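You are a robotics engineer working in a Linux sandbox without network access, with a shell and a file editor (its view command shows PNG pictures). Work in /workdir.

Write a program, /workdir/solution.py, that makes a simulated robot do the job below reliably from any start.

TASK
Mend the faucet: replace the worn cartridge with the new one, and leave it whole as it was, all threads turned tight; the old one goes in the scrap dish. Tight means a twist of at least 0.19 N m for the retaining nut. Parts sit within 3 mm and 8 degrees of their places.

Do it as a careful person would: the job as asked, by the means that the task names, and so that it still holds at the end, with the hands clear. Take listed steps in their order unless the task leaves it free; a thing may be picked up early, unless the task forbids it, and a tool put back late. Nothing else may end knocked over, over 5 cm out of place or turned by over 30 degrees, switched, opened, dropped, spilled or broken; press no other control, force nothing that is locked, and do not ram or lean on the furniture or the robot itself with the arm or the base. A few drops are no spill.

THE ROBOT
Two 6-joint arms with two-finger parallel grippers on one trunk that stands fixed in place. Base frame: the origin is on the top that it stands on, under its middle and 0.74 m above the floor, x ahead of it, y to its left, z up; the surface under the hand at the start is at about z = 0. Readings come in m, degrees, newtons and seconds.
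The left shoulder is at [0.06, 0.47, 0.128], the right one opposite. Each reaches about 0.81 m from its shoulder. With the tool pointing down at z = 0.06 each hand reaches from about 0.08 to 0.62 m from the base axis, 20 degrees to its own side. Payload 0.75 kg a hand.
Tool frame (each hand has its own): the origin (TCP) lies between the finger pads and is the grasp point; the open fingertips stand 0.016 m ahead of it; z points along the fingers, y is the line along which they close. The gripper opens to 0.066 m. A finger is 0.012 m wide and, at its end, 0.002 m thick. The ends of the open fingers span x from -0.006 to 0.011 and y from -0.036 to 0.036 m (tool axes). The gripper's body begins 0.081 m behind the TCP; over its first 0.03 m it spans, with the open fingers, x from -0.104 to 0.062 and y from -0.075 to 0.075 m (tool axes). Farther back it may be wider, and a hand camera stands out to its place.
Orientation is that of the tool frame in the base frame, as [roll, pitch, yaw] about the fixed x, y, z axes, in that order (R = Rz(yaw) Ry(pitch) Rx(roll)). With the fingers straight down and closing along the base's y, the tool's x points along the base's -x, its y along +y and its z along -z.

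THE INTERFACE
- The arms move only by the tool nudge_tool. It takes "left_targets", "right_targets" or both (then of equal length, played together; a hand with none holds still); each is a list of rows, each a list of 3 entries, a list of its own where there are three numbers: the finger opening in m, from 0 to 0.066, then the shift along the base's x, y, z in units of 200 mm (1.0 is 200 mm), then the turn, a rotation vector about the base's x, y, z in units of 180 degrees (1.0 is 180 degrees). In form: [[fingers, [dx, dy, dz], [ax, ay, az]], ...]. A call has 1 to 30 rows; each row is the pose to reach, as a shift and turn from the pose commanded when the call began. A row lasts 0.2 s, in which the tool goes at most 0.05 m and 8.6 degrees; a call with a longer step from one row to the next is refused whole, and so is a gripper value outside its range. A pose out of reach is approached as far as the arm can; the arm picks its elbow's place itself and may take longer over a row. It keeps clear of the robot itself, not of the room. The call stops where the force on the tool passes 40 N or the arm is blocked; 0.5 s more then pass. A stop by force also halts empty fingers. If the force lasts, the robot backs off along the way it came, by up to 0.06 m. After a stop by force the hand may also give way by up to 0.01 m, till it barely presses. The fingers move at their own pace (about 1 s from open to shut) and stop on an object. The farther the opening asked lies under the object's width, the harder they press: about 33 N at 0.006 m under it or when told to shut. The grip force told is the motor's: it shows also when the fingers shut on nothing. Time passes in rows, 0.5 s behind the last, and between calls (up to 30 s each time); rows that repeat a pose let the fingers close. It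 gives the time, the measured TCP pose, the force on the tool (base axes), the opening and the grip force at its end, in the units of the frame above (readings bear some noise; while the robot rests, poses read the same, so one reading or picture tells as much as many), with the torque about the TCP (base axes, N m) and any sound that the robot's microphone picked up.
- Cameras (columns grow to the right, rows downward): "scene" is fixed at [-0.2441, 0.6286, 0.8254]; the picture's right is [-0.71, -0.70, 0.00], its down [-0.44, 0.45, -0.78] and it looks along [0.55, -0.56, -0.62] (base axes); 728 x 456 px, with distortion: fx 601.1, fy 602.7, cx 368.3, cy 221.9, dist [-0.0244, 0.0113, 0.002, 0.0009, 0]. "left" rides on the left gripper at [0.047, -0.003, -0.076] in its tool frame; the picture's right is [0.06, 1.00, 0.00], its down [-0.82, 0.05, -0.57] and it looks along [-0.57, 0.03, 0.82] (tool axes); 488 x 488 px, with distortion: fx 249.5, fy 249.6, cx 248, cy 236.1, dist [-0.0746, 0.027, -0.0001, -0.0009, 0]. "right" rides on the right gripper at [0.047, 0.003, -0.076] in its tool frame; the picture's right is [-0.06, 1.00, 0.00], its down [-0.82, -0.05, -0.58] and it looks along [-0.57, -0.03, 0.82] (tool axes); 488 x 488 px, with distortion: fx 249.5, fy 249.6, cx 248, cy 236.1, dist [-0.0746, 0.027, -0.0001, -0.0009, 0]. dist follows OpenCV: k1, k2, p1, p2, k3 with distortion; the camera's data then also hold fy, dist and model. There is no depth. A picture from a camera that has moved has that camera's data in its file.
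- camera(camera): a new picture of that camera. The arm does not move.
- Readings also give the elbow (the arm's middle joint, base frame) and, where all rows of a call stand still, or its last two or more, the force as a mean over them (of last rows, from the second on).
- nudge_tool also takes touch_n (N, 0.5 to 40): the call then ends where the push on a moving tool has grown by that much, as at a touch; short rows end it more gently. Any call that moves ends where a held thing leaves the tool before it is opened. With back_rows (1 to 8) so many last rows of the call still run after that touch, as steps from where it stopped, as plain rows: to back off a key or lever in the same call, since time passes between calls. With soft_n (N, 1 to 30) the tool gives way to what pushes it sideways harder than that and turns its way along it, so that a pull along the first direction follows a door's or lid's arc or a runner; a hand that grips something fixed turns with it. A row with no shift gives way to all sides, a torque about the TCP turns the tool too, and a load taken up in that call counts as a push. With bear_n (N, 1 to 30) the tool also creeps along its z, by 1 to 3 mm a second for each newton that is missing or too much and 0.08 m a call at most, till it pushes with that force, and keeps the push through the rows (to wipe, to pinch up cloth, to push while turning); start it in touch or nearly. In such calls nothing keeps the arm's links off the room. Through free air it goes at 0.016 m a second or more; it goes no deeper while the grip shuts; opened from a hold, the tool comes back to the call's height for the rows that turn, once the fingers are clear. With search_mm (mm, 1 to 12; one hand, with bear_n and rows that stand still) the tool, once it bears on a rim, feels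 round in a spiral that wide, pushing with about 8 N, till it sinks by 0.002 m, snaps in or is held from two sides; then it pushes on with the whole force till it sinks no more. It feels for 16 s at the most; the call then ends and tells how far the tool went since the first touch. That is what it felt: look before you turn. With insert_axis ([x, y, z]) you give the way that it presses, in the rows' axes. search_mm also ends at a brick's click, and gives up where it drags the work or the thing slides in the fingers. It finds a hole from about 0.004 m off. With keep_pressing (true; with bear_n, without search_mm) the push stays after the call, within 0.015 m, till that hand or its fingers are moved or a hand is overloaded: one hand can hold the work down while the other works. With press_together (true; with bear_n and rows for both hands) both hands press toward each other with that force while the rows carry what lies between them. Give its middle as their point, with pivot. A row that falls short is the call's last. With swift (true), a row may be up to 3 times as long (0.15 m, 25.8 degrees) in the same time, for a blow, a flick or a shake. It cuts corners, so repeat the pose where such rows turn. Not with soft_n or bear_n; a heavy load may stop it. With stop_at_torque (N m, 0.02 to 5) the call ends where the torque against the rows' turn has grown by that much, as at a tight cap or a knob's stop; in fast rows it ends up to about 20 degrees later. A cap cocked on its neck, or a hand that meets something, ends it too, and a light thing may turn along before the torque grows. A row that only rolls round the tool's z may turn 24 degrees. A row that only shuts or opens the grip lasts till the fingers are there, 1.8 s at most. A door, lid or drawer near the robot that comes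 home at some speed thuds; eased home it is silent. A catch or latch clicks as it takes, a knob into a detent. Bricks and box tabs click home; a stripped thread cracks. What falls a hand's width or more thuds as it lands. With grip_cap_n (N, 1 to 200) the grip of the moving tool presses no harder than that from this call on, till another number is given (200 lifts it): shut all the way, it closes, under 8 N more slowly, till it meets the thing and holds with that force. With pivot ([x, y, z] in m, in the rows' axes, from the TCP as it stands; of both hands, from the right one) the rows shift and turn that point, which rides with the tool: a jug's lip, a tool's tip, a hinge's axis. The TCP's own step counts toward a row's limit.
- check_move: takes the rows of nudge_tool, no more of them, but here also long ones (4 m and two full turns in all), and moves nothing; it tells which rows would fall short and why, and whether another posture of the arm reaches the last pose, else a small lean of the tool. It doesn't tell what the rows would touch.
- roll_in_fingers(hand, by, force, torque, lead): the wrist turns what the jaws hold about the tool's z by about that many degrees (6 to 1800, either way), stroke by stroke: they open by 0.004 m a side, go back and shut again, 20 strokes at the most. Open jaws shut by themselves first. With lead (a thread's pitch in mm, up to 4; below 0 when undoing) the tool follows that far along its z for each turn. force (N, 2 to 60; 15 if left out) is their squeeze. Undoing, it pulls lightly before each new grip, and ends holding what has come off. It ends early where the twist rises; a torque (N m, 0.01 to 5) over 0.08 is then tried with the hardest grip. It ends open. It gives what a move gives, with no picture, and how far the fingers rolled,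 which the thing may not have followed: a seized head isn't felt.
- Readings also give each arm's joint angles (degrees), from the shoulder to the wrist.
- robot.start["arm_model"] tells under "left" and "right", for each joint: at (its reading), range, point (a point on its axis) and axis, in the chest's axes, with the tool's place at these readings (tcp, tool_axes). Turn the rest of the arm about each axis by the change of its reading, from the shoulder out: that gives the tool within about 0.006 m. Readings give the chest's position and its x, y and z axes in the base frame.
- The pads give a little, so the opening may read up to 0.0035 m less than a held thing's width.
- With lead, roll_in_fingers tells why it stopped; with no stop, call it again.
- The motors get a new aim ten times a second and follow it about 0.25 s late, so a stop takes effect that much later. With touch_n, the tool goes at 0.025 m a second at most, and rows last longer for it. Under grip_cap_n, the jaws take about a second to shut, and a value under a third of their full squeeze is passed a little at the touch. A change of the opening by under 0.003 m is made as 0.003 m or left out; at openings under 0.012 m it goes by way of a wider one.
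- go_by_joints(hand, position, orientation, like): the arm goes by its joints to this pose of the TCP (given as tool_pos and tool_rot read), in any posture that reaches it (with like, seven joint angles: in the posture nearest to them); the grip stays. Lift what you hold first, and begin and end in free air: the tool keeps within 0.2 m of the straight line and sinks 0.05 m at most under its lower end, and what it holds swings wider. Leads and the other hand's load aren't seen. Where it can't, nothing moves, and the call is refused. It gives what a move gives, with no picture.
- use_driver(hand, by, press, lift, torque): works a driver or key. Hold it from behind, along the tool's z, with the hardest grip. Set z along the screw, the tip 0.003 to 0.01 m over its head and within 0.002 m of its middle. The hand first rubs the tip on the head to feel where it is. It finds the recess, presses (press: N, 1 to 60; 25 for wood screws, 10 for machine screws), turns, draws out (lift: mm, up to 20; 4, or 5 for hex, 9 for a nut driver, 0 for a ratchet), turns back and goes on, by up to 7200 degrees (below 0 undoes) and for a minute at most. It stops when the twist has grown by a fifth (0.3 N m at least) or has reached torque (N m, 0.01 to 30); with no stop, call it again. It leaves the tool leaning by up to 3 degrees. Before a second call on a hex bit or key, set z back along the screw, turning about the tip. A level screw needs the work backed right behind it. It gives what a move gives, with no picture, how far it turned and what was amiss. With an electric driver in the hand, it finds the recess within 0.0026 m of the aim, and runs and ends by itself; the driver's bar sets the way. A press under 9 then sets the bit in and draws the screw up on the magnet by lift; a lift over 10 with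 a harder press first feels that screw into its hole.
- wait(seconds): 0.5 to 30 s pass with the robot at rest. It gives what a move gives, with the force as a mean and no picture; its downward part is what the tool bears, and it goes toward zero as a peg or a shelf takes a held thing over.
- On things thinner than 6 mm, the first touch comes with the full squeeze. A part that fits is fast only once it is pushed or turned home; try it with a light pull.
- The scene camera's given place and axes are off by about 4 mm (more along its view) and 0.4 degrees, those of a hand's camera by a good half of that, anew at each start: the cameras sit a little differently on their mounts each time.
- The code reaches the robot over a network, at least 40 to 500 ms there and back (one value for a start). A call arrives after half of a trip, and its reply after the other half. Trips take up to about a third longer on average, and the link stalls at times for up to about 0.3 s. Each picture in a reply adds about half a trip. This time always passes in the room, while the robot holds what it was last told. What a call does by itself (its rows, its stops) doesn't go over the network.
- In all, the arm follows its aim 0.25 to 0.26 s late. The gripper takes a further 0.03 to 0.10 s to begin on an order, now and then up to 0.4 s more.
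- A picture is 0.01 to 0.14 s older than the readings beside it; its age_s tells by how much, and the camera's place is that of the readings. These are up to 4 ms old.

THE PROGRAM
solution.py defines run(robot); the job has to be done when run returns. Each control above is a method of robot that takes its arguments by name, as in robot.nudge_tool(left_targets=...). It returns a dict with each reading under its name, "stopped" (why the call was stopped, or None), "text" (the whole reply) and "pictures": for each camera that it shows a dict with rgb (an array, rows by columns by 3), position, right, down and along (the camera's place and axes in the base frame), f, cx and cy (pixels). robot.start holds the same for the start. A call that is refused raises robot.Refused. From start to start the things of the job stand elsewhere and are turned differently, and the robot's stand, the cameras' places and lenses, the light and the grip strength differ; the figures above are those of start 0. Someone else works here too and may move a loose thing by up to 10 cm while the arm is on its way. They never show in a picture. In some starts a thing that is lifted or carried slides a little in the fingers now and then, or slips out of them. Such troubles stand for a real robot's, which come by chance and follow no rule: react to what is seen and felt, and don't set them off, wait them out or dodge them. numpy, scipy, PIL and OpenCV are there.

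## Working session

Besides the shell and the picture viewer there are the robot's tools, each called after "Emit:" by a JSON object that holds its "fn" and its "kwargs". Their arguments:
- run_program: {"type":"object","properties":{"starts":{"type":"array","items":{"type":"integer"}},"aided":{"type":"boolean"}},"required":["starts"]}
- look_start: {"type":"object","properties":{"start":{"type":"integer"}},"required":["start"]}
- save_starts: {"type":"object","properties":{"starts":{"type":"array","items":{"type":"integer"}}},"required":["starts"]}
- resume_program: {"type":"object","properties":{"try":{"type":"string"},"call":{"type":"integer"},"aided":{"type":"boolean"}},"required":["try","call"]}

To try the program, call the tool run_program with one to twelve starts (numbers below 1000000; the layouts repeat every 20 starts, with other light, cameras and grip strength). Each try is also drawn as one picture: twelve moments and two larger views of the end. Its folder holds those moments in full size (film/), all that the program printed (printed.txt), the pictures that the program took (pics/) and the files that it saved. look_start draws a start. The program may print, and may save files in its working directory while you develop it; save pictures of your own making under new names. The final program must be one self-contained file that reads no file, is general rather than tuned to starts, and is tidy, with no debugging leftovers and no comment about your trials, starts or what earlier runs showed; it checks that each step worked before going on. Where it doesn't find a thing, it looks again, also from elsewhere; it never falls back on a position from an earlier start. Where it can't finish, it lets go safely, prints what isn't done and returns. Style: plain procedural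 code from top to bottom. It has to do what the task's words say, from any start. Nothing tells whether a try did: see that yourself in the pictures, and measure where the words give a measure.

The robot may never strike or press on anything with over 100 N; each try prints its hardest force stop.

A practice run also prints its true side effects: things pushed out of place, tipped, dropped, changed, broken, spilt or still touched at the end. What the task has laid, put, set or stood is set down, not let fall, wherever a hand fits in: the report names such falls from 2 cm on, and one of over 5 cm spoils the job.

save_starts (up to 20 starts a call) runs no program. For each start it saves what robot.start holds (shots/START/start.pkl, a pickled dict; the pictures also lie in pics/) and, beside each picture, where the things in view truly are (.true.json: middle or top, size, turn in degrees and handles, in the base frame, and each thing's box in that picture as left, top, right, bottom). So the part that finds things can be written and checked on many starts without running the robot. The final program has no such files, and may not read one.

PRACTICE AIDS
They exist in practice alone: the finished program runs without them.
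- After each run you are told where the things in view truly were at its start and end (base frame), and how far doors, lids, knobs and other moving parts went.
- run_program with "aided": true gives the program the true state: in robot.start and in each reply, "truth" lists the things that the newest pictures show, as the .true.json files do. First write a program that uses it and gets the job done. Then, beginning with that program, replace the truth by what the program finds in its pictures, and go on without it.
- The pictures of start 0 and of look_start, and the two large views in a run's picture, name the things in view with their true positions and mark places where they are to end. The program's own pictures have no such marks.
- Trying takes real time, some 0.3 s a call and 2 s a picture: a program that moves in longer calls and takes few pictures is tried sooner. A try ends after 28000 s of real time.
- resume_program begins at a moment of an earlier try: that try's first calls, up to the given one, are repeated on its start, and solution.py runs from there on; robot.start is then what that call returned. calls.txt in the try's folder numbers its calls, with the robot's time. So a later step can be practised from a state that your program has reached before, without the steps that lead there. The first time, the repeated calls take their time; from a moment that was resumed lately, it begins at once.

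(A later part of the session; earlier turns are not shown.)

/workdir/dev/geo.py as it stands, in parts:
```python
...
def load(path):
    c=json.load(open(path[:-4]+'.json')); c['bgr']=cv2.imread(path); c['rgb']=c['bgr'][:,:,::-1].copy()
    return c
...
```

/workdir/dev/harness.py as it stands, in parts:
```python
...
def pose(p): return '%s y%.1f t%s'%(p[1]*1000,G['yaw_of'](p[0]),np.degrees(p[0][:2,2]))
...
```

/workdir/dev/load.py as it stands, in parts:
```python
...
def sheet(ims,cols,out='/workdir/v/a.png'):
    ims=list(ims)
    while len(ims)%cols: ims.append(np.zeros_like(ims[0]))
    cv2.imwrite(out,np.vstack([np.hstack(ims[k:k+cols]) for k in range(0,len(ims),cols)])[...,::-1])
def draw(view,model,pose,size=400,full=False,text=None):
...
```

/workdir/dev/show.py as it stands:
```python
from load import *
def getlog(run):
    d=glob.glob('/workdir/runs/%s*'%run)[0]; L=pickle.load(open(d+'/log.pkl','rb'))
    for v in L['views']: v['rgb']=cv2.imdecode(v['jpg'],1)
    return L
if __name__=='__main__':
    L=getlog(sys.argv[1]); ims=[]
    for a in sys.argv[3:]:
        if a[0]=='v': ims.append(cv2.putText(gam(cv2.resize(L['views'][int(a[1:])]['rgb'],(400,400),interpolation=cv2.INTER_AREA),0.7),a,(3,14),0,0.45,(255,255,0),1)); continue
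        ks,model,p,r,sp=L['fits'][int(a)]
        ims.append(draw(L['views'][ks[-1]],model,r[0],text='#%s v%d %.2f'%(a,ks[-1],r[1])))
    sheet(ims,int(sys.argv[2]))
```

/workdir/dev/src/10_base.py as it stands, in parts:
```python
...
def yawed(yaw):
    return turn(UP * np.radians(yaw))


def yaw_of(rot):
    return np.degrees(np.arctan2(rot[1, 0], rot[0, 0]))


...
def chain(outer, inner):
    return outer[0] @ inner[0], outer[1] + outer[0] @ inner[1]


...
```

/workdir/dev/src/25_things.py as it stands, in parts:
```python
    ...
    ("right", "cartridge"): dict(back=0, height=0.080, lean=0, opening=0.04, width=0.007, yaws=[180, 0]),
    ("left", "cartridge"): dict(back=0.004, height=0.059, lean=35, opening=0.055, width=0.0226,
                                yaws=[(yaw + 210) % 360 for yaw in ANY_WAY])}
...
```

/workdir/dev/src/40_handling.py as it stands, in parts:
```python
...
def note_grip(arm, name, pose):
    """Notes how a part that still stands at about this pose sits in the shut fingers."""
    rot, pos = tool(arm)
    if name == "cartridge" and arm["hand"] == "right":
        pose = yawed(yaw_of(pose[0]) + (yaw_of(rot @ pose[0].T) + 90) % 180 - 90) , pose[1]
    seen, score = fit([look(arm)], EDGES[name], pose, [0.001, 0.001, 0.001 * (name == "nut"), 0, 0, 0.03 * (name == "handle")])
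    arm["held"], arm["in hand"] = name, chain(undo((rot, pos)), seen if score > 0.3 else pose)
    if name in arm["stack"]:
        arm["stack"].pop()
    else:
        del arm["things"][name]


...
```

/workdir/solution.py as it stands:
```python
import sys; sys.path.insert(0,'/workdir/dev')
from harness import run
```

```bash
cd /workdir; cut -c1-175 runs/024_start0/log.txt | sed -n '/unscrew/,$p' | grep -v "fingers(0.0\|roll(2.7" | sed -n '14,150p'
```

```text
  91    settle([217.3 -83.4 151.4] y92.9 t[0. 0.]) ->  [216.9 -83.  152. ] y92.9 t[-0.7 -0.5] F[-1.2 -0.5 -0.1] Mz 0.15 w 66.0
  92    fingers(0) -> 0.0502 [217.3 -83.3 152. ] y92.5 t[-0.7 -0.6] F[-3.4 -6.9  0.4] Mz -0.08 w 50.2
  93        T retaining nut [0.207, -0.078, 0.143] -60.0 0 [0.126, 0.159]
  93    roll(-0.4363) -> True [217.4 -83.2 152.3] y-87.9 t[-0.6 -0.7] F[-2.  -3.3  0.7] Mz -0.22 w 50.2
  99    settle([217.4 -83.2 152.2] y92.6 t[0. 0.]) ->  [217.2 -83.9 151.7] y92.4 t[-0.4 -0.4] F[ 0.1 -1.2 -1. ] Mz 0.12 w 66.0
 100    fingers(0) -> 0.0502 [217.2 -83.6 151.9] y92.3 t[-0.5 -0.3] F[-0.9 -1.1 -1.3] Mz -0.09 w 50.2
 101        T retaining nut [0.207, -0.078, 0.143] 120.0 0 [0.127, 0.16]
 101    roll(-0.4363) -> True [217.2 -83.2 152.8] y-87.9 t[-0.5 -0.1] F[-1.2 -0.5 -0.7] Mz -0.17 w 50.2
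 104    settle([217.2 -83.4 152.9] y92.3 t[0. 0.]) ->  [216.7 -82.8 153.6] y92.3 t[-0.6 -0. ] F[ 0.2 -1.9 -1.5] Mz 0.15 w 66.0
 105    fingers(0) -> 0.05 [217.2 -82.8 153.3] y92.0 t[-0.7  0.1] F[ 0.6 -0.9  0.2] Mz 0.07 w 50.0
 106        T retaining nut [0.207, -0.077, 0.144] -58.0 0 [0.127, 0.161]
 106    roll(-0.4363) -> True [217.4 -83.7 154. ] y-87.8 t[-0.9 -0. ] F[0.3 2.5 0.5] Mz -0.10 w 49.8
 111    settle([217.3 -83.3 153.7] y92.3 t[0. 0.]) ->  [217.4 -83.5 154.9] y92.0 t[-0.2 -0.2] F[ 0.4  1.  -1.7] Mz 0.04 w 66.0
 112    fingers(0) -> 0.0498 [217.4 -83.7 155. ] y92.0 t[-0.2 -0.2] F[0.  0.5 0.3] Mz -0.03 w 49.8
 113        T retaining nut [0.207, -0.078, 0.145] 122.0 1 [0.127, 0.162]
 113    roll(-0.4363) -> True [217.1 -83.4 155.3] y-87.7 t[-0.4 -0. ] F[0.4 2.1 0. ] Mz -0.12 w 49.8
 114        T retaining nut [0.207, -0.078, 0.155] 122.0 1 [0.137, 0.172]
 115        T retaining nut [0.207, -0.078, 0.145] 123.0 1 [0.128, 0.162]
 116   fingers(0) -> 0.0496 [217.  -83.3 155.5] y-87.6 t[-0.5  0.1] F[1.8 3.3 0.2] Mz 0.06 w 49.6
 117     fit#17 v[18] 80 0.81 [217.9 -81.7 129.6] y-61.6 t[0. 0.] d [ 0.7  1.8 -1.2] 0.0
 118       T retaining nut [0.207, -0.077, 0.227] 125.0 0 [0.21, 0.243]
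 118   lift_clear(faucet) -> True [216.6 -83.8 239.6] y-88.0 t[-0.6 -0. ] F[ -3.4 -10.1  -7.1] Mz 0.03 w 49.6
 118  park() right
 118   set_down([ 400.  -440.     2.8] y-148.9 t[0. 0.]) right
 119        T retaining nut [0.396, -0.431, 0.227] 38.0 1 [0.21, 0.245]
 120        T retaining nut [0.395, -0.429, 0.046] 39.0 2 [0.028, 0.064]
 120    travel([ 398.4 -439.1   58.6] y-174.9 t[0.1 0.5]) -> True [ 397.8 -437.9   60. ] y-174.7 t[0.1 0.8] F[1.9 0.  2.7] Mz -0.05 w 49.6
 121        T retaining nut [0.395, -0.43, 0.023] 39.0 2 [0.005, 0.041]
 122        T retaining nut [0.395, -0.43, 0.019] 39.0 2 [0.001, 0.037]
 123        T retaining nut [0.396, -0.43, 0.017] 39.0 1 [0.0, 0.035]
 124    lower([ 400.  -440.     2.8] y-148.9 t[0. 0.]) -> 0.00182 [ 399.  -438.8   30.5] y-175.0 t[0.4 0.6] F[-0.7  0.7 14.3] Mz -0.04 w 49.6
 127    lift_clear(nut) -> True [ 399.5 -439.    73.7] y-175.5 t[0.4 0.5] F[-0.4  0.8 -5.3] Mz -0.08 w 65.6
 127  pick(ring) right
 129   travel([217.2 -83.5 229.8] y-61.6 t[0. 0.]) -> True [216.6 -83.4 231.6] y-61.4 t[0.2 0.3] F[-3.6 -8.3 -4.6] Mz -0.07 w 59.6
 130     fit#18 v[19] 48 1.34 [217.7 -83.7   3.2] y-61.7 t[0. 0.] d [ 0.5 -0.2  0. ] -0.1
 130     fit#19 v[19] 136 0.84 [217.3 -84.    3.2] y-61.7 t[0. 0.] d [ 0.1 -0.5  0. ] 0.0
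 133     fit#20 v[19, 20] 48 1.33 [217.7 -83.6   3.2] y-61.9 t[0. 0.] d [0.3 0.4 0. ] -0.2
 133     fit#21 v[19, 20] 136 0.82 [217.2 -83.8   2.8] y-61.9 t[0. 0.] d [-0.2  0.2 -0.4] 0.0
 134   settle([217.2 -83.8 165.6] y-61.9 t[0. 0.]) ->  [217.4 -83.9 165.7] y-61.8 t[-0.1 -0.2] F[ 0.   0.8 -0.9] Mz 0.01 w 59.6
 135   fingers(0) -> 0.0378 [217.  -83.3 166. ] y-61.9 t[-0.1  0. ] F[2.6 2.1 0.2] Mz 0.07 w 37.8
 136     fit#22 v[21] 80 0.60 [217.9 -83.1 147.8] y-61.9 t[0. 0.] d [0.7 0.7 0. ] 0.0
 137       T pressure ring [0.207, -0.078, 0.214] -61.0 0 [0.21, 0.218]
 137   lift_clear(faucet) -> True [217.2 -83.3 230.8] y-62.0 t[-0.2 -0.1] F[ -3.4 -10.4  -5.6] Mz 0.11 w 37.8
 137  park() right
 137   set_down([ 500.  -460.     2.8] y121.3 t[0. 0.]) right
 138        T pressure ring [0.421, -0.239, 0.215] 152.0 1 [0.211, 0.219]
 139        T pressure ring [0.497, -0.449, 0.216] 122.0 1 [0.212, 0.221]
 140        T pressure ring [0.497, -0.447, 0.037] 123.0 0 [0.032, 0.041]
 140    travel([ 500.9 -459.7   51. ] y121.3 t[ 0.1 -0. ]) -> True [ 500.6 -458.6   51.8] y121.6 t[0.5 0. ] F[2.  0.4 3.1] Mz -0.07 w 37.8
 141        T pressure ring [0.498, -0.448, 0.014] 122.0 1 [0.01, 0.019]
 142        T pressure ring [0.498, -0.449, 0.01] 122.0 0 [0.006, 0.014]
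 143        T pressure ring [0.498, -0.449, 0.006] 122.0 0 [0.002, 0.01]
 144        T pressure ring [0.498, -0.449, 0.004] 122.0 0 [0.0, 0.008]
 144    lower([ 500.  -460.     2.8] y121.3 t[0. 0.]) -> -0.001745 [ 501.5 -459.8   19.3] y121.4 t[0.4 0.1] F[ 0.8 -0.6  6.6] Mz 0.08 w 37.8
 147    lift_clear(ring) -> True [ 500.  -459.7   46.1] y121.3 t[-0.4  0.2] F[-0.2  1.  -5. ] Mz -0.03 w 59.8
 147  pick(cartridge) right
 150   travel([217.2 -83.8 229.8] y-61.9 t[0. 0.]) -> True [217.5 -83.1 227.6] y-61.7 t[-0.2 -0.4] F[-1.1 -1.5 -2. ] Mz -0.12 w 39.8
 151     fit#23 v[22] 48 1.16 [217.4 -83.7   2.8] y-62.2 t[0. 0.] d [0.2 0.1 0. ] -0.3
 151     fit#24 v[22] 104 0.64 [217.3 -83.9   2.8] y-62.2 t[0. 0.] d [ 0.1 -0.1  0. ] 0.0
 154     fit#25 v[22, 23] 48 1.09 [217.5 -83.7   2.8] y-62.1 t[0. 0.] d [0.2 0.2 0. ] 0.1
 154     fit#26 v[22, 23] 104 0.62 [217.3 -83.9   2.8] y-62.1 t[0. 0.] d [0.  0.1 0. ] 0.0
 154   settle([217.3 -83.9 187.8] y-62.1 t[0. 0.]) ->  [218.  -83.6 187.8] y-62.3 t[0.2 0. ] F[1.2 2.9 3.4] Mz 0.07 w 39.8
 155   fingers(0) -> 0.007 [217.3 -83.6 187.4] y-62.3 t[-0.1 -0. ] F[0.  1.9 4.8] Mz -0.02 w 7.0
 156     fit#27 v[24] 104 0.18 [216.4 -83.3 107.8] y-6.5 t[0. 0.] d [-0.9  0.5  0. ] -0.0
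 157       T worn cartridge [0.207, -0.078, 0.193] -61.0 0 [0.151, 0.235]
 157   lift_clear(faucet) -> True [216.9 -83.7 232.9] y-62.3 t[-0.2 -0.1] F[-3.6 -9.7 -7.2] Mz 0.10 w 7.0
 157  scrap() right
 158       T worn cartridge [0.299, -0.31, 0.194] -147.0 0 [0.152, 0.236]
 159       T worn cartridge [0.298, -0.311, 0.168] -147.0 0 [0.126, 0.21]
 159   travel([ 304.2 -317.9  206.4] y-148.0 t[-0.   0.1]) -> True [ 303.6 -318.4  207.2] y-148.0 t[-0.1  0.1] F[ 1.1 -0.2  4.1] Mz 0.02 w 7.0
 160     fit#28 v[25] 40 0.89 [ 303.8 -317.8    2.8] y-111.9 t[0. 0.] d [-0.1  0.2  0. ] -0.3
 160   set_down([ 303.8 -317.8    6.8] y-92.2 t[0. 0.], dish) right
 161        T worn cartridge [0.299, -0.31, 0.168] -147.0 0 [0.125, 0.21]
 162        T worn cartridge [0.298, -0.31, 0.094] -147.0 0 [0.052, 0.136]
 162    travel([ 304.1 -317.7  132.4] y-148.0 t[-0.   0.1]) -> True [ 303.8 -317.5  133.3] y-148.0 t[-0.2 -0. ] F[1.6 0.6 1.9] Mz -0.06 w 7.0
 163        T worn cartridge [0.298, -0.31, 0.055] -147.0 0 [0.013, 0.097]
 164        T worn cartridge [0.298, -0.311, 0.051] -147.0 0 [0.009, 0.093]
 165        T worn cartridge [0.298, -0.311, 0.047] -147.0 0 [0.005, 0.09]
 166    lower([ 303.8 -317.8    6.8] y-92.2 t[0. 0.]) -> -0.001576 [ 305.  -317.7   84.9] y-148.0 t[0.4 0.3] F[ 1.4 -0.6 11.8] Mz -0.04 w 7.0
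 169    lift_clear(cartridge) -> True [ 305.1 -317.7  124.5] y-148.0 t[0.6 0.3] F[ 0.4  1.  -4.5] Mz -0.02 w 40.0
 171  travel([ 300. -420.  280.] y180.0 t[0. 0.]) -> True [ 300.  -419.7  281.3] y-179.8 t[0.4 0.1] F[6.5 1.6 4.1] Mz 0.08 w 40.0
 171  fetch() left
 171   survey() left
 191      calibrate (1086, 395) [ 0.  -0.1 -0.2 -1.3  0.2 -2.2] [ 0.6  0.7 -2.5] table -0.4
 191     scan#29 v[26, 27, 28, 29, 30, 31, 32, 33, 34, 35] 48 0.54 [209.2 -75.6  -0.4] y-60.6 t[0. 0.] 1.2s
 191     scan#30 v[26, 27, 28, 29, 30, 31, 32, 33, 34, 35] 52 0.71 [242.3 243.2  -0.4] y-71.8 t[0. 0.] 3.4s
 191   pick(cartridge) left
 193    travel([239.3 245.9 121.6] y138.2 t[ 24.5 -21.9]) -> True [238.5 245.5 120.5] y138.2 t[ 24.3 -21.8] F[ 1.6 -0.6  4.6] Mz -0.01 w 55.0
 194      fit#31 v[36] 104 0.77 [242.2 243.1  -0.4] y-70.0 t[0. 0.] d [-0.1 -0.1  0. ] 1.8
 197      fit#32 v[36, 37] 104 0.71 [242.3 243.2  -0.5] y-70.5 t[0. 0.] d [ 0.1  0.  -0.1] -0.5
 198    settle([239.3 245.8  58.5] y139.5 t[ 25.  -21.3]) ->  [239.5 245.2  58.7] y139.4 t[ 25.1 -21.2] F[-0.1  0.2 -0.9] Mz -0.04 w 55.0
 199        T new cartridge [0.257, 0.225, 0.042] -32.0 0 [0.0, 0.084]
 199    fingers(0) -> 0 [240.8 247.3  58. ] y139.7 t[ 25.1 -20.7] F[1.1 3.1 0.3] Mz -0.08 w 0.0
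 201    lift_clear(cartridge) -> True [239.4 245.3 122.8] y139.2 t[ 24.8 -21.3] F[-2.  -0.7 -5.6] Mz -0.01 w 65.6
 202    travel([239.3 245.8 121.6] y139.5 t[ 25.  -21.3]) -> True [239.  245.7 124.2] y139.6 t[ 24.9 -21.7] F[ 4.5 -4.7  2.1] Mz 0.02 w 54.6
 203      fit#33 v[38] 104 0.26 [242.5 244.6  -0.5] y-78.4 t[0. 0.] d [0.2 1.4 0. ] -8.0
 203    search(cartridge) left
 205     travel([242.3 243.2 260. ] y168.8 t[0. 0.]) -> True [243.9 243.1 258.4] y168.8 t[0.2 0.3] F[-4.4  4.7 -4.8] Mz -0.08 w 54.6
 207     travel([242.3 243.2 260. ] y98.8 t[0. 0.]) -> True [243.4 243.2 259.7] y99.2 t[0.1 0.2] F[ 2.8 -2.7  2.2] Mz 0.13 w 54.6
 209     travel([242.3 243.2 260. ] y28.8 t[0. 0.]) -> True [242.  243.2 260.6] y28.9 t[ 0.  -0.1] F[ 1.8 -3.1  0.2] Mz 0.14 w 54.6
 210       scan#34 v[39, 40, 41] 52 0.98 [257.9 228.4  -0.4] y-32.0 t[0. 0.] 0.8s
 212    travel([253.9 228.5 121.6] y178.0 t[32.8 -1.1]) -> True [252.7 228.2 122.5] y178.0 t[32.7 -1.3] F[0.4 0.1 3.6] Mz 0.01 w 54.6
 213      fit#35 v[42] 104 0.78 [258.1 228.7  -0.4] y-32.2 t[0. 0.] d [0.2 0.3 0. ] -0.2
 216      fit#36 v[42, 43] 104 0.68 [257.8 228.4   0.2] y-28.1 t[0. 0.] d [-0.3 -0.3  0.6] 4.1
 216    settle([253.8 228.3  59.2] y-178.1 t[32.8  1.1]) ->  [254.1 227.9  59. ] y177.8 t[32.9 -1.4] F[ 0.8 -0.9  3.6] Mz 0.04 w 54.6
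 217        T new cartridge [0.256, 0.225, 0.042] -35.0 0 [0.0, 0.084]
 217    fingers(0) -> 0.0332 [254.1 227.9  58.1] y177.4 t[33.  -1.4] F[1.  0.3 2.8] Mz -0.03 w 33.2
 219    lift_clear(cartridge) -> True [254.1 229.1 121.4] y177.6 t[33.1 -1.2] F[ 0.1  1.5 -5.9] Mz -0.01 w 66.0
 220    travel([253.8 228.3 121.6] y-178.1 t[32.8  1.1]) -> True [253.8 227.8 121. ] y-178.1 t[33.1  1.1] F[-0.9  7.6 -1.1] Mz -0.19 w 55.0
 221      fit#37 v[44] 104 0.77 [257.2 228.6   0.2] y-34.7 t[0. 0.] d [-0.6  0.1  0. ] -6.6
 224      fit#38 v[44, 45] 104 0.63 [257.4 228.7  -0.2] y-35.5 t[0. 0.] d [ 0.2  0.1 -0.3] -0.9
 227    settle([253.4 229.   58.8] y174.5 t[32.7 -3.2]) ->  [253.2 229.4  58. ] y174.2 t[32.6 -3.1] F[-2.3  2.3  0.4] Mz 0.20 w 55.0
 228        T new cartridge [0.277, 0.224, 0.042] -11.0 0 [0.0, 0.084]
 228    fingers(0) -> 0 [254.1 229.3  58.5] y174.0 t[32.9 -3. ] F[-0.7  3.5  1.3] Mz -0.09 w 0.0
 230    lift_clear(cartridge) -> True [255.  229.1 120.6] y173.9 t[33.1 -2.8] F[-0.5  0.3 -6.2] Mz -0.02 w 65.6
 231    travel([253.4 229.  121.6] y174.5 t[32.7 -3.2]) -> True [254.2 228.7 121.8] y174.3 t[32.8 -3.2] F[ 1.9 -6.9 -0.9] Mz -0.16 w 54.4
 232      fit#39 v[46] 104 0.29 [257.8 228.5  -0.2] y-4.1 t[0. 0.] d [ 0.4 -0.1  0. ] 31.4
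 232    search(cartridge) left
 234     travel([257.4 228.7 260. ] y169.3 t[0. 0.]) -> True [259.3 229.9 258.9] y169.4 t[0.3 0.4] F[-5.   6.3 -4.8] Mz 0.11 w 54.4
 236     travel([257.4 228.7 260. ] y99.3 t[0. 0.]) -> True [257.3 228.6 259.2] y99.4 t[-0.1  0.2] F[ 2.2 -3.4  1.2] Mz 0.09 w 54.4
 238     travel([257.4 228.7 260. ] y29.3 t[0. 0.]) -> True [258.1 229.6 259.7] y29.7 t[-0.1  0.2] F[ 1.9 -2.3  1.3] Mz 0.10 w 54.4
 239       scan#40 v[47, 48, 49] 52 1.00 [278.2 227.2  -0.4] y-8.0 t[0. 0.] 0.8s
 241    travel([274.5 225.7 121.6] y-158.0 t[30.5 12.3]) -> True [274.  224.8 122.6] y-158.4 t[30.3 11.9] F[ 1.  -1.1  3.9] Mz 0.00 w 54.4
 242      fit#41 v[50] 104 0.74 [278.6 227.4  -0.4] y-15.3 t[0. 0.] d [0.4 0.2 0. ] -7.3
 245      fit#42 v[50, 51] 104 0.63 [278.4 227.3  -0.2] y-12.2 t[0. 0.] d [-0.2 -0.1  0.2] 3.1
 245    settle([274.5 226.1  58.8] y-162.2 t[31.3 10. ]) ->  [275.  225.5  57.9] y-165.4 t[31.7  8.1] F[ 0.  -1.   3.1] Mz 0.03 w 54.4
 246        T new cartridge [0.308, 0.233, 0.042] 9.0 0 [0.0, 0.084]
 246    fingers(0) -> 0 [274.5 225.7  57.2] y-165.6 t[31.7  8. ] F[-0.1 -1.5  4.4] Mz 0.07 w 0.0
 248    lift_clear(cartridge) -> True [273.6 225.9 121.2] y-165.5 t[31.6  7.9] F[ 0.5  0.2 -5.8] Mz -0.04 w 65.6
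 248  Traceback (most recent call last):
  File "/workdir/dev/harness.py", line 74, in run
    try: G['run'](Spy(robot)); say('END')
         ~~~~~~~~^^^^^^^^^^^^
  File "/workdir/dev/src/50_job.py", line 57, in run
    fetch(left, right)
    ~~~~~^^^^^^^^^^^^^
  File "/workdir/dev/harness.py", line 43, in g
```

```bash
cd /workdir; python3 dev/show.py 024 4 31 32 v37 v38 26 27 17 22; grep -n "lean\|35" runs/01[0-9]_start0/solution.py runs/020_start0/solution.py | grep -v "0\.0*35\|135" | cut -c1-260 | head
```

```text
runs/014_start0/solution.py:16:    R=down(-55,35); tip=c+[0,0,0.051]; p=tip-R@[0.0015,0,0.009]
runs/014_start0/solution.py:20:    P=np.array([0.335,-0.01,0])+p-c
```

View /workdir/v/a.png

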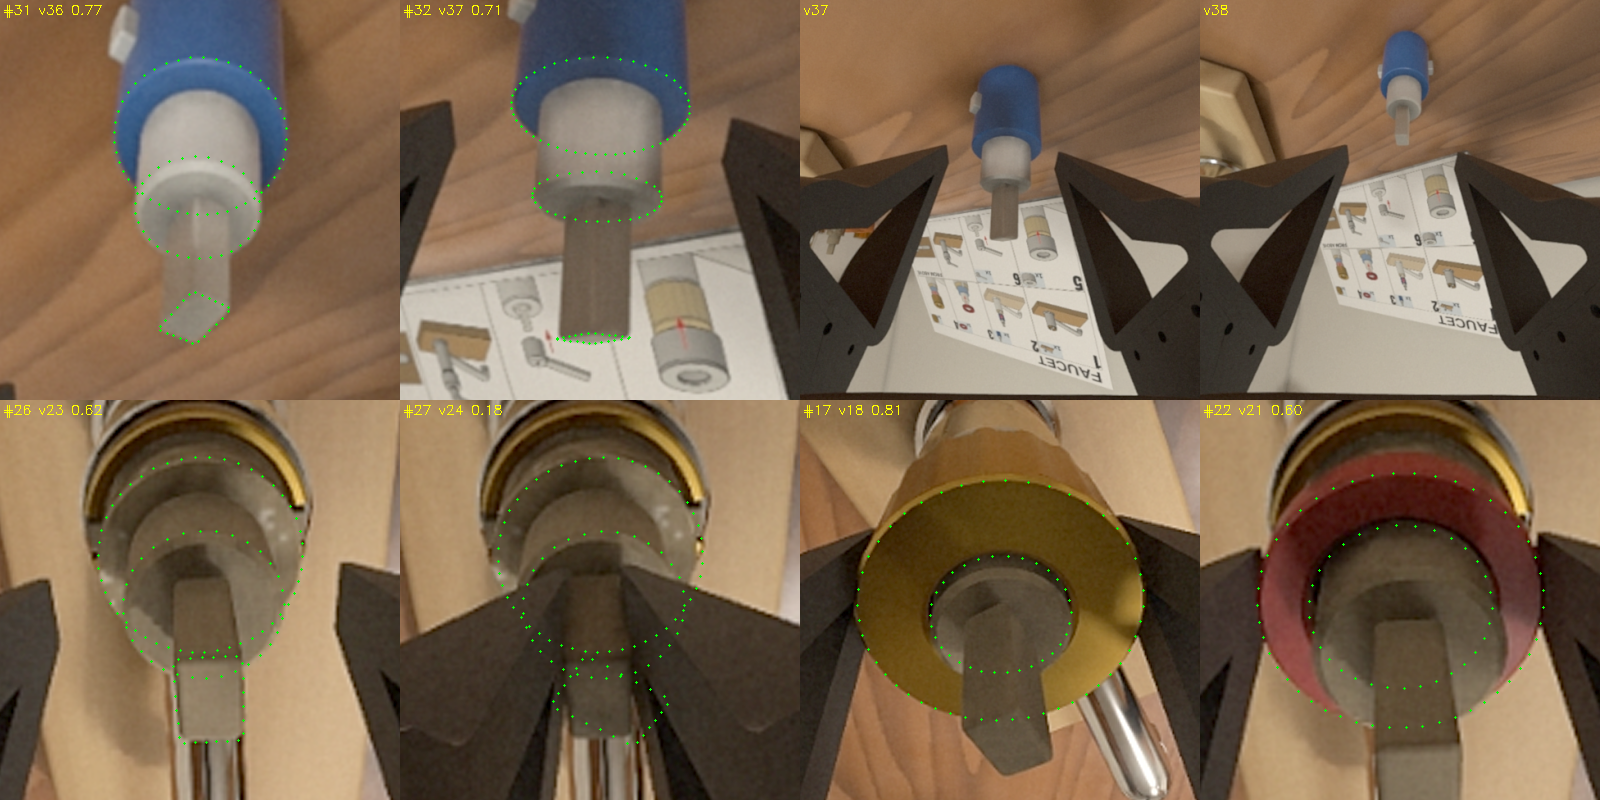

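```bash
cd /workdir; python3 - <<'E'
p='/workdir/dev/src/25_things.py'; s=open(p).read()
s=s.replace("back=0.004, height=0.059","back=0.004, height=0.064")
open(p,'w').write(s)
p='/workdir/dev/src/40_handling.py'; s=open(p).read()
s=s.replace("pose = yawed(yaw_of(pose[0]) + (yaw_of(rot @ pose[0].T) + 90) % 180 - 90) , pose[1]","pose = yawed((yaw_of(rot) - yaw_of(pose[0]) + 90) % 180 - 90) @ pose[0], pose[1]")
open(p,'w').write(s)
E
```

```text
(no output)
```

Emit:
{"fn": "run_program", "kwargs": {"starts": [0,3,18], "aided": true}}

```text
start 0: the program ran to its end; ended at 600 s after 280 calls; force stops 0; side effects: mixer cartridge is still touched; picture: runs/025_start0/film.png
truly, at the start (base frame, m): faucet body middle [0.183, -0.034, 0.065], turned -61.0 degrees; new cartridge middle [0.241, 0.24, 0.042], turned -70.0 degrees; chrome shroud middle [0.207, -0.078, 0.143], turned -61.0 degrees; faucet handle middle [0.193, -0.053, 0.189], turned -61.0 degrees; scrap dish top [0.297, -0.31, 0.004], turned -111.0 degrees; scrap dish middle [0.297, -0.31, 0.014], turned -111.0 degrees
truly, at the end (base frame, m): faucet body middle [0.182, -0.035, 0.065], turned -61.0 degrees; new cartridge middle [0.207, -0.079, 0.188], turned 118.0 degrees; pressure ring middle [0.498, -0.449, 0.004], turned 123.0 degrees; chrome shroud middle [0.277, -0.455, 0.017], turned -116.0 degrees; retaining nut middle [0.395, -0.431, 0.017], turned 30.0 degrees; faucet handle middle [0.458, -0.349, 0.019], turned 140.0 degrees; worn cartridge middle [0.297, -0.311, 0.046], turned -147.0 degrees; scrap dish top [0.297, -0.31, 0.004], turned -111.0 degrees; scrap dish middle [0.297, -0.31, 0.014], turned -111.0 degrees; faucet leaflet middle [0.505, -0.005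, 0.133], turned -93.0 degrees
FAILED RuntimeError("the cartridge doesn't go onto its seat")
calls 280 real 416 s

start 3: the program ran to its end; ended at 806 s after 448 calls; force stops 0; side effects: none; picture: runs/025_start3/film.png
truly, at the start (base frame, m): faucet body middle [0.236, 0.026, 0.065], turned -69.0 degrees; new cartridge middle [0.349, 0.214, 0.042], turned -100.0 degrees; chrome shroud middle [0.253, -0.021, 0.143], turned -69.0 degrees; faucet handle middle [0.243, 0.006, 0.189], turned -69.0 degrees; worn cartridge middle [0.253, -0.021, 0.147], turned -69.0 degrees; scrap dish top [0.358, -0.317, 0.004], turned -75.0 degrees; scrap dish middle [0.358, -0.317, 0.014], turned -75.0 degrees; faucet leaflet middle [0.6, -0.022, 0.133], turned -91.0 degrees
truly, at the end (base frame, m): faucet body middle [0.235, 0.025, 0.065], turned -70.0 degrees; new cartridge middle [0.253, -0.022, 0.147], turned -69.0 degrees; pressure ring middle [0.253, -0.023, 0.149], turned -70.0 degrees; chrome shroud middle [0.253, -0.022, 0.143], turned -69.0 degrees; faucet handle middle [0.243, 0.005, 0.189], turned -69.0 degrees; worn cartridge middle [0.36, -0.317, 0.046], turned -153.0 degrees; scrap dish top [0.358, -0.317, 0.004], turned -75.0 degrees; scrap dish middle [0.358, -0.317, 0.014], turned -75.0 degrees
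calls 448 real 570 s

start 18: the program ran to its end; ended at 819 s after 385 calls; force stops 0; side effects: none; picture: runs/025_start18/film.png
truly, at the start (base frame, m): faucet body middle [0.148, -0.045, 0.065], turned -86.0 degrees; new cartridge middle [0.222, 0.175, 0.042], turned -91.0 degrees; chrome shroud middle [0.152, -0.095, 0.143], turned -86.0 degrees; faucet handle middle [0.15, -0.066, 0.189], turned -86.0 degrees; worn cartridge middle [0.152, -0.095, 0.147], turned -86.0 degrees; scrap dish top [0.224, -0.36, 0.004], turned -90.0 degrees; scrap dish middle [0.224, -0.36, 0.014], turned -90.0 degrees; faucet leaflet middle [0.448, -0.064, 0.133], turned -90.0 degrees
truly, at the end (base frame, m): faucet body middle [0.148, -0.045, 0.065], turned -86.0 degrees; new cartridge middle [0.153, -0.095, 0.147], turned -86.0 degrees; chrome shroud middle [0.152, -0.096, 0.143], turned -87.0 degrees; faucet handle middle [0.15, -0.066, 0.189], turned -86.0 degrees; worn cartridge middle [0.229, -0.36, 0.046], turned -56.0 degrees; scrap dish top [0.224, -0.36, 0.004], turned -90.0 degrees; scrap dish middle [0.224, -0.36, 0.014], turned -90.0 degrees; faucet leaflet middle [0.448, -0.064, 0.133], turned -90.0 degrees
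calls 385 real 580 s
```

```bash
cd /workdir; cut -c1-175 runs/025_start0/log.txt | sed -n '/pick(cartridge) left/,$p' | grep -v "fingers(0.0\|roll(2.7" | head -62
```

```text
 190   pick(cartridge) left
 193    travel([246.4 243.3 121.4] y-0.3 t[-32.9   0.1]) -> True [247.1 242.7 120.5] y-0.4 t[-32.7   0. ] F[ 0.8 -0.9  2.3] Mz -0.02 w 55.0
 194      fit#31 v[36] 104 0.75 [242.2 243.   -0.6] y112.5 t[0. 0.] d [-0.2 -0.3  0. ] -7.2
 197      fit#32 v[36, 37] 104 0.73 [241.6 243.1  -0.9] y109.1 t[0. 0.] d [-0.6  0.1 -0.3] -3.4
 197    settle([245.6 242.4  63.1] y-10.9 t[-32.3   6.2]) ->  [246.2 241.9  63.9] y-7.4 t[-32.6   4.2] F[ 2.9 -1.4  3. ] Mz 0.03 w 55.0
 198    fingers(0) -> 0.0226 [245.9 242.7  62.4] y-7.3 t[-32.6   4.2] F[ 1.1 -1.1  4. ] Mz -0.01 w 22.6
 199      fit#33 v[38] 104 0.64 [241.3 243.6  -0.9] y109.1 t[0. 0.] d [-0.3  0.5  0. ] -0.0
 200        T new cartridge [0.241, 0.24, 0.071] -70.0 0 [0.028, 0.113]
 200    lift_clear(table) -> True [246.  242.4  90.8] y-7.3 t[-33.    4.5] F[-1.   0.5 -6.7] Mz -0.02 w 22.6
 200   set_down([320.    0.   -0.6] y-124.6 t[0. 0.]) left
 201        T new cartridge [0.241, 0.241, 0.102] -70.0 0 [0.059, 0.144]
 202        T new cartridge [0.313, 0.001, 0.108] 56.0 1 [0.066, 0.151]
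 203        T new cartridge [0.315, 0.0, 0.077] 57.0 0 [0.034, 0.119]
 203    travel([318.1   4.3  92.7] y119.0 t[ 15.9 -28.8]) -> True [317.1   5.1  96.6] y119.0 t[ 15.8 -28.9] F[ 1.6 -1.7  3.5] Mz -0.07 w 22.6
 204        T new cartridge [0.316, -0.001, 0.052] 57.0 0 [0.01, 0.095]
 205        T new cartridge [0.316, -0.001, 0.049] 57.0 0 [0.007, 0.091]
 206        T new cartridge [0.315, -0.001, 0.044] 56.0 0 [0.002, 0.087]
 207        T new cartridge [0.317, -0.002, 0.042] 57.0 1 [0.0, 0.085]
 207    lower([320.    0.   -0.6] y-124.6 t[0. 0.]) -> -0.0005423 [319.3   3.1  62.2] y119.3 t[ 16.2 -29.3] F[1.1 0.  3.3] Mz -0.01 w 22.6
 210    lift_clear(cartridge) -> True [319.5   3.4 118.8] y119.4 t[ 16.5 -29.2] F[ 0.1  0.9 -5.8] Mz 0.00 w 54.6
 212   travel([300. 420. 280.] y180.0 t[0. 0.]) -> True [302.8 419.4 280. ] y-179.7 t[ 0.2 -0.2] F[ 5.5 -1.   3.6] Mz -0.07 w 54.6
 212  pick(cartridge) right
 214   travel([330.8 -13.5 125.3] y-126.1 t[0. 0.]) -> True [330.7 -13.7 126.9] y-125.9 t[0.4 0.3] F[1.4 2.1 3.8] Mz 0.07 w 40.0
 215     fit#34 v[39] 104 1.06 [329.3 -10.7   3.4] y-125.7 t[0. 0.] d [-1.5  2.8  0. ] 0.4
 218     fit#35 v[39, 40] 104 0.94 [329.4 -10.7   3.6] y-125.5 t[0. 0.] d [ 0.1 -0.   0.3] 0.2
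 219   settle([329.4 -10.7  83.6] y-125.5 t[0. 0.]) ->  [329.5 -11.4  83.9] y-125.9 t[-0.1 -0. ] F[ -7.5 -14.1  -1.6] Mz -0.03 w 40.0
 220       T new cartridge [0.318, -0.004, 0.042] 55.0 0 [0.0, 0.084]
 220   fingers(0) -> 0.007 [329.6 -11.1  83.5] y-125.9 t[-0.1 -0. ] F[ -7.3 -12.4  -0.1] Mz 0.00 w 7.0
 221     fit#36 v[41] 104 0.62 [330.1 -10.7   3.6] y-125.9 t[0. 0.] d [ 0.7 -0.   0. ] 0.0
 222       T new cartridge [0.317, -0.004, 0.066] 55.0 1 [0.023, 0.108]
 222   lift_clear(table) -> True [329.4 -11.1 107.3] y-125.9 t[-0.6 -0.5] F[-0.4 -0.6 -5.7] Mz -0.04 w 7.0
 222  mount() right
 223       T new cartridge [0.319, 0.0, 0.196] 55.0 7 [0.152, 0.24]
 224       T new cartridge [0.188, -0.042, 0.185] 118.0 1 [0.143, 0.228]
 224   travel([198.  -50.  234.2] y-62.3 t[-0.  -0.1]) -> True [197.8 -47.  231.7] y-62.6 t[ 0.  -0.3] F[ 3.9 13.6  4.7] Mz -0.10 w 7.0
 225     fit#37 v[42] 48 0.66 [218.1 -86.4   3.4] y-62.0 t[0. 0.] d [ 1.6 -1.6  0. ] 0.3
 225     fit#38 v[42] 96 1.24 [216.2 -84.9   3.4] y-62.0 t[0. 0.] d [-0.3 -0.   0. ] 0.0
 226       T new cartridge [0.207, -0.078, 0.187] 119.0 1 [0.145, 0.23]
 227       T new cartridge [0.207, -0.08, 0.169] 119.0 1 [0.127, 0.212]
 227   settle([216.3 -85.4 216.3] y-62.0 t[-0.  -0.1], 0.0005) ->  [216.5 -85.5 215.5] y-61.8 t[ 0.  -0.2] F[ 3.9 12.   3.1] Mz -0.04 w 7.0
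 228       T new cartridge [0.206, -0.079, 0.165] 119.0 0 [0.123, 0.207]
 229       T new cartridge [0.206, -0.079, 0.158] 119.0 0 [0.116, 0.2]
 230       T new cartridge [0.206, -0.079, 0.153] 119.0 0 [0.111, 0.195]
 231       T new cartridge [0.206, -0.08, 0.147] 119.0 0 [0.105, 0.189]
 232   lower([216.2 -84.9 108.4] y-62.0 t[0. 0.]) -> 0.00454 [216.  -85.2 192.8] y-61.9 t[0.3 0.7] F[ 1.   5.  14.2] Mz 0.01 w 7.0
 233       T new cartridge [0.206, -0.08, 0.189] 119.0 0 [0.147, 0.231]
 233   lift_clear(faucet) -> True [215.2 -86.1 235. ] y-62.0 t[0.1 0.6] F[-4.4 -9.8 -5.7] Mz 0.00 w 7.0
 234       T new cartridge [0.187, -0.045, 0.189] 119.0 0 [0.147, 0.232]
 234   travel([197.5 -50.1 234.2] y-62.0 t[-0.  -0.1]) -> True [197.2 -50.1 235.8] y-61.9 t[-0.1  0.2] F[ -2.6 -11.7  -6.7] Mz 0.12 w 7.0
 235     fit#39 v[43] 48 0.68 [215.5 -81.9   3.4] y-62.5 t[0. 0.] d [-0.8  2.9  0. ] -0.6
 235     fit#40 v[43] 96 1.26 [216.2 -84.9   3.4] y-62.5 t[0. 0.] d [ 0. -0.  0.] -0.0
 236       T new cartridge [0.208, -0.08, 0.187] 118.0 1 [0.144, 0.229]
 237       T new cartridge [0.207, -0.08, 0.17] 118.0 1 [0.127, 0.212]
 238   settle([216.3 -85.4 216.3] y-62.5 t[-0.  -0.1], 0.0005) ->  [216.4 -85.3 215.6] y-62.5 t[-0.3 -0. ] F[ 1.6  3.  -0.4] Mz 0.01 w 7.0
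 239       T new cartridge [0.206, -0.079, 0.163] 118.0 1 [0.12, 0.205]
 240       T new cartridge [0.206, -0.079, 0.155] 118.0 1 [0.113, 0.198]
 241       T new cartridge [0.206, -0.079, 0.153] 118.0 0 [0.11, 0.195]
 242       T new cartridge [0.206, -0.079, 0.147] 118.0 1 [0.105, 0.189]
 243   lower([216.2 -84.9 108.4] y-62.5 t[0. 0.]) -> 0.004549 [216.1 -85.2 192.8] y-62.5 t[0.3 0.5] F[ 1.2  3.5 15.4] Mz 0.06 w 7.0
 244       T new cartridge [0.206, -0.08, 0.187] 118.0 0 [0.145, 0.229]
 244   lift_clear(faucet) -> True [216.1 -86.  232.9] y-62.6 t[0.2 0.3] F[-2.6 -7.6 -6.4] Mz 0.09 w 7.0
 245       T new cartridge [0.186, -0.046, 0.189] 118.0 1 [0.147, 0.231]
```

```bash
cd /workdir; for s in 3 18; do cut -c1-165 runs/025_start$s/log.txt | sed -n '/mount() right/,$p' | grep  "mount\|lower\|roll(2.[5-9]\|roll([01]\|HEARD\|STOP\|T new\|T faucet body" | awk '!/roll/ || !/w 6[56]/' | head -60; done
```

```text
 248  mount() right
 249       T new cartridge [0.362, -0.002, 0.191] -107.0 11 [0.146, 0.237]
 250       T new cartridge [0.237, 0.017, 0.193] -69.0 2 [0.15, 0.236]
 252       T new cartridge [0.255, -0.02, 0.192] -70.0 0 [0.15, 0.234]
 253       T new cartridge [0.252, -0.021, 0.174] -69.0 0 [0.132, 0.216]
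 259       T new cartridge [0.252, -0.022, 0.169] -69.0 0 [0.127, 0.211]
 260       T new cartridge [0.252, -0.022, 0.161] -69.0 0 [0.119, 0.203]
 261       T new cartridge [0.252, -0.022, 0.156] -69.0 0 [0.114, 0.198]
 262       T new cartridge [0.252, -0.022, 0.148] -69.0 0 [0.106, 0.19]
 263   lower([253.3 -23.3 108.9] y-69.8 t[0. 0.]) -> 0.0004653 [252.4 -21.8 191. ] y-69.7 t[-0.1  1.1] F[ 6.9 13.6  4.4] Mz 0.03 w 7.0
 263  leave_mounted() right
 278  mount() right
 290   lower([253.8 -23.4 148.9] y-70.3 t[0. 0.]) -> 0.006096 [255.  -22.9 172.4] y-70.1 t[0.4 0.4] F[1.8 3.  4.4] Mz 0.02 w 37.7
 305   lower([254.5 -22.7 148.9] y-70.0 t[0. 0.]) -> 0.0002939 [254.8 -23.1 166.6] y-69.7 t[0.4 0.4] F[ 5.1 12.2  6.8] Mz -0.09 w 37.7
 305  leave_mounted() right
 318  mount() right
 333   lower([254.1 -23.6 131.5] y-69.6 t[0. 0.]) -> 0.0008141 [254.1 -24.1 154.7] y-99.7 t[ 0.1 -0.1] F[5.  8.2 9.5] Mz 0.00 w 50.3
 335   roll(2.705) -> True [253.9 -21.5 154.2] y91.6 t[0.1 0.7] F[ 6.5 14.6  2.3] Mz 0.12 w 49.8
 345   roll(2.705) -> True [254.3 -24.1 154.7] y91.5 t[ 0.1 -0.1] F[2.1 3.4 8.5] Mz 0.13 w 50.2
 355   roll(2.705) -> True [254.2 -23.6 151.8] y91.5 t[-0.1  0.1] F[-1.8 -5.7  0.2] Mz 0.15 w 50.0
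 361   roll(2.705) -> True [254.3 -23.4 152.9] y91.6 t[-0.2  0.1] F[-2.7 -5.2  0.7] Mz 0.13 w 50.0
 367   roll(2.705) -> True [254.3 -24.5 151.2] y91.2 t[-0.5  0.1] F[3.8 7.2 9.1] Mz 0.13 w 50.0
 373       STOP stopped in row 25 (right hand): the torque grew by the amount asked; the commanded pose is now the measured one
 373   roll(2.705) -> False [254.2 -23.7 151.2] y97.8 t[0.  0.1] F[-0.5  1.8  0. ] Mz -0.45 w 49.6
 374   roll(2.664) -> True [254.1 -23.7 151.3] y95.0 t[0. 0.] F[ 1.8  1.8 -4.1] Mz 0.44 w 49.6
 375   roll(2.714) -> True [254.1 -23.7 151.2] y92.2 t[0.  0.1] F[ 1.6  2.3 -3.9] Mz 0.45 w 49.6
 376   roll(2.762) -> True [254.1 -23.7 151.3] y90.4 t[ 0.1 -0. ] F[ 4.5  1.1 -4.4] Mz 0.76 w 49.6
 376  leave_mounted() right
 392  mount() right
 408   lower([254.  -23.6 129.9] y-69.1 t[0. 0.]) -> -0.0003464 [253.4 -22.8 154. ] y-69.7 t[-0.2  0.9] F[ 3.5 11.3  9.5] Mz 0.01 w 58.0
 408  leave_mounted() right
 424  mount() right
 438   lower([253.5 -23.7 172.9] y-70.2 t[0. 0.]) -> 0.001386 [253.8 -24.5 194.4] y-67.0 t[-0.3  0.6] F[ 5.1 12.1  8.9] Mz 0.00 w 28.1
 442       HEARD snap
 442  leave_mounted() right
 216  mount() right
 217       T new cartridge [0.285, 0.02, 0.191] -95.0 7 [0.146, 0.235]
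 218       T new cartridge [0.15, -0.055, 0.191] -86.0 0 [0.149, 0.233]
 220       T new cartridge [0.153, -0.095, 0.193] -85.0 0 [0.151, 0.235]
 221       T new cartridge [0.152, -0.095, 0.175] -85.0 0 [0.133, 0.217]
 222       T new cartridge [0.151, -0.095, 0.168] -85.0 0 [0.126, 0.21]
 223       T new cartridge [0.152, -0.095, 0.162] -85.0 0 [0.12, 0.204]
 224       T new cartridge [0.152, -0.095, 0.157] -85.0 0 [0.115, 0.199]
 225       T new cartridge [0.152, -0.096, 0.15] -85.0 0 [0.107, 0.192]
 226       T new cartridge [0.152, -0.096, 0.147] -85.0 0 [0.105, 0.189]
 226   lower([149.1 -94.8 105.7] y-85.3 t[0. 0.]) -> 0.0004428 [149.9 -94.6 188.4] y-85.3 t[0.4 0.5] F[ 1.2  4.7 12. ] Mz -0.04 w 7.0
 226  leave_mounted() right
 240  mount() right
 251   lower([150.1 -95.2 145.7] y-86.3 t[0. 0.]) -> 0.0009918 [151.1 -94.2 164.4] y-86.3 t[-0.5  0.5] F[ 1.5  2.5 12.7] Mz -0.05 w 37.8
 251  leave_mounted() right
 267  mount() right
 279   lower([149.9 -94.4 128.3] y-85.8 t[0. 0.]) -> 0.00123 [150.  -94.7 151.3] y-86.0 t[0.2 0.4] F[ 1.1  2.7 12.3] Mz 0.06 w 50.2
 281   roll(2.705) -> True [150.2 -96.9 150.4] y101.6 t[ 0.1 -0.1] F[ 0.  -1.1  4.4] Mz 0.17 w 49.6
 286   roll(2.705) -> True [150.  -95.8 150.4] y101.6 t[0.2 0.3] F[0.2 0.9 0.8] Mz 0.09 w 49.6
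 293   roll(2.705) -> True [150.  -95.8 149.5] y101.7 t[0.2 0.3] F[1.4 1.8 2.5] Mz 0.15 w 49.6
 298   roll(2.705) -> True [150.1 -96.  149.3] y101.6 t[0.2 0.3] F[0.9 2.  4.4] Mz 0.11 w 49.6
 304   roll(2.705) -> True [149.9 -95.3 148.1] y101.9 t[0.  0.1] F[0.8 1.3 2.5] Mz 0.15 w 49.6
 309       STOP stopped in row 26 (right hand): the torque grew by the amount asked; the commanded pose is now the measured one
 309   roll(2.705) -> False [150.  -95.5 147.9] y105.9 t[-0.2  0.1] F[-0.7 -0.5 -0.7] Mz -0.44 w 49.6
 310   roll(2.693) -> True [150.  -95.5 147.9] y103.6 t[-0.2  0.1] F[ 1.8  2.8 -4. ] Mz 0.44 w 49.6
 311   roll(2.734) -> True [150.  -95.5 147.9] y101.3 t[-0.2  0.2] F[ 2.3  4.3 -2.8] Mz 0.47 w 49.6
 312   roll(2.775) -> True [150.  -95.5 148. ] y99.1 t[0.1 0.1] F[ 1.8  1.9 -5. ] Mz 0.62 w 49.6
 312  leave_mounted() right
 326  mount() right
 342   lower([149.6 -94.5 126.7] y-86.3 t[0. 0.]) -> 0.002359 [150.2 -96.1 153.5] y-86.4 t[-0.   0.4] F[ 0.9  0.6 13. ] Mz 0.01 w 58.0
 342  leave_mounted() right
 359  mount() right
 374   lower([149.4 -94.9 169.7] y-85.9 t[0. 0.]) -> 0.00298 [150.3 -96.9 193.2] y-85.1 t[-0.2  0.4] F[ 1.   3.  13.5] Mz 0.02 w 28.0
 379       HEARD snap
 379  leave_mounted() right
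```

```bash
cd /workdir; cat > dev/t2.py <<'E'
from show import *
ims=[]
for run,ks in (('025_start0',(41,42)),('025_start3',None)):
    L=getlog(run); V=L['views']
    if ks is None: ks=[k for k,v in enumerate(V) if v['held'] and v['hand']=='right' and k>36]; print(ks,[V[k]['held'] for k in ks]); ks=ks[:1]+ks[2:]+[ks[-1]-1]
    for k in ks:
        v=V[k]; w=V[k if v['held'] else k+1]; p=chain(v['tool'],w['inhand'])
        ims.append(draw(v,EDGES[w['held']],p,text='%s v%d'%(run,k)))
sheet(ims,4)
E
python3 dev/t2.py; cd runs/025_start0; python3 - <<'E'
import pickle,sys
sys.path.insert(0,'/workdir/dev')
L=pickle.load(open('log.pkl','rb'))
print(L['views'][42]['inhand'])
E
ls pics | wc -l
```

```text
[44, 49, 50, 55, 60, 65] ['cartridge', 'ring', 'ring', 'nut', 'shroud', 'handle']
(array([[ 9.99998771e-01, -2.26426642e-16,  1.56765969e-03],
       [-2.79341918e-06, -9.99998412e-01,  1.78190187e-03],
       [ 1.56765721e-03, -1.78190406e-03, -9.99997184e-01]]), array([-0.00066935, -0.00033089,  0.07988974]))
100
```

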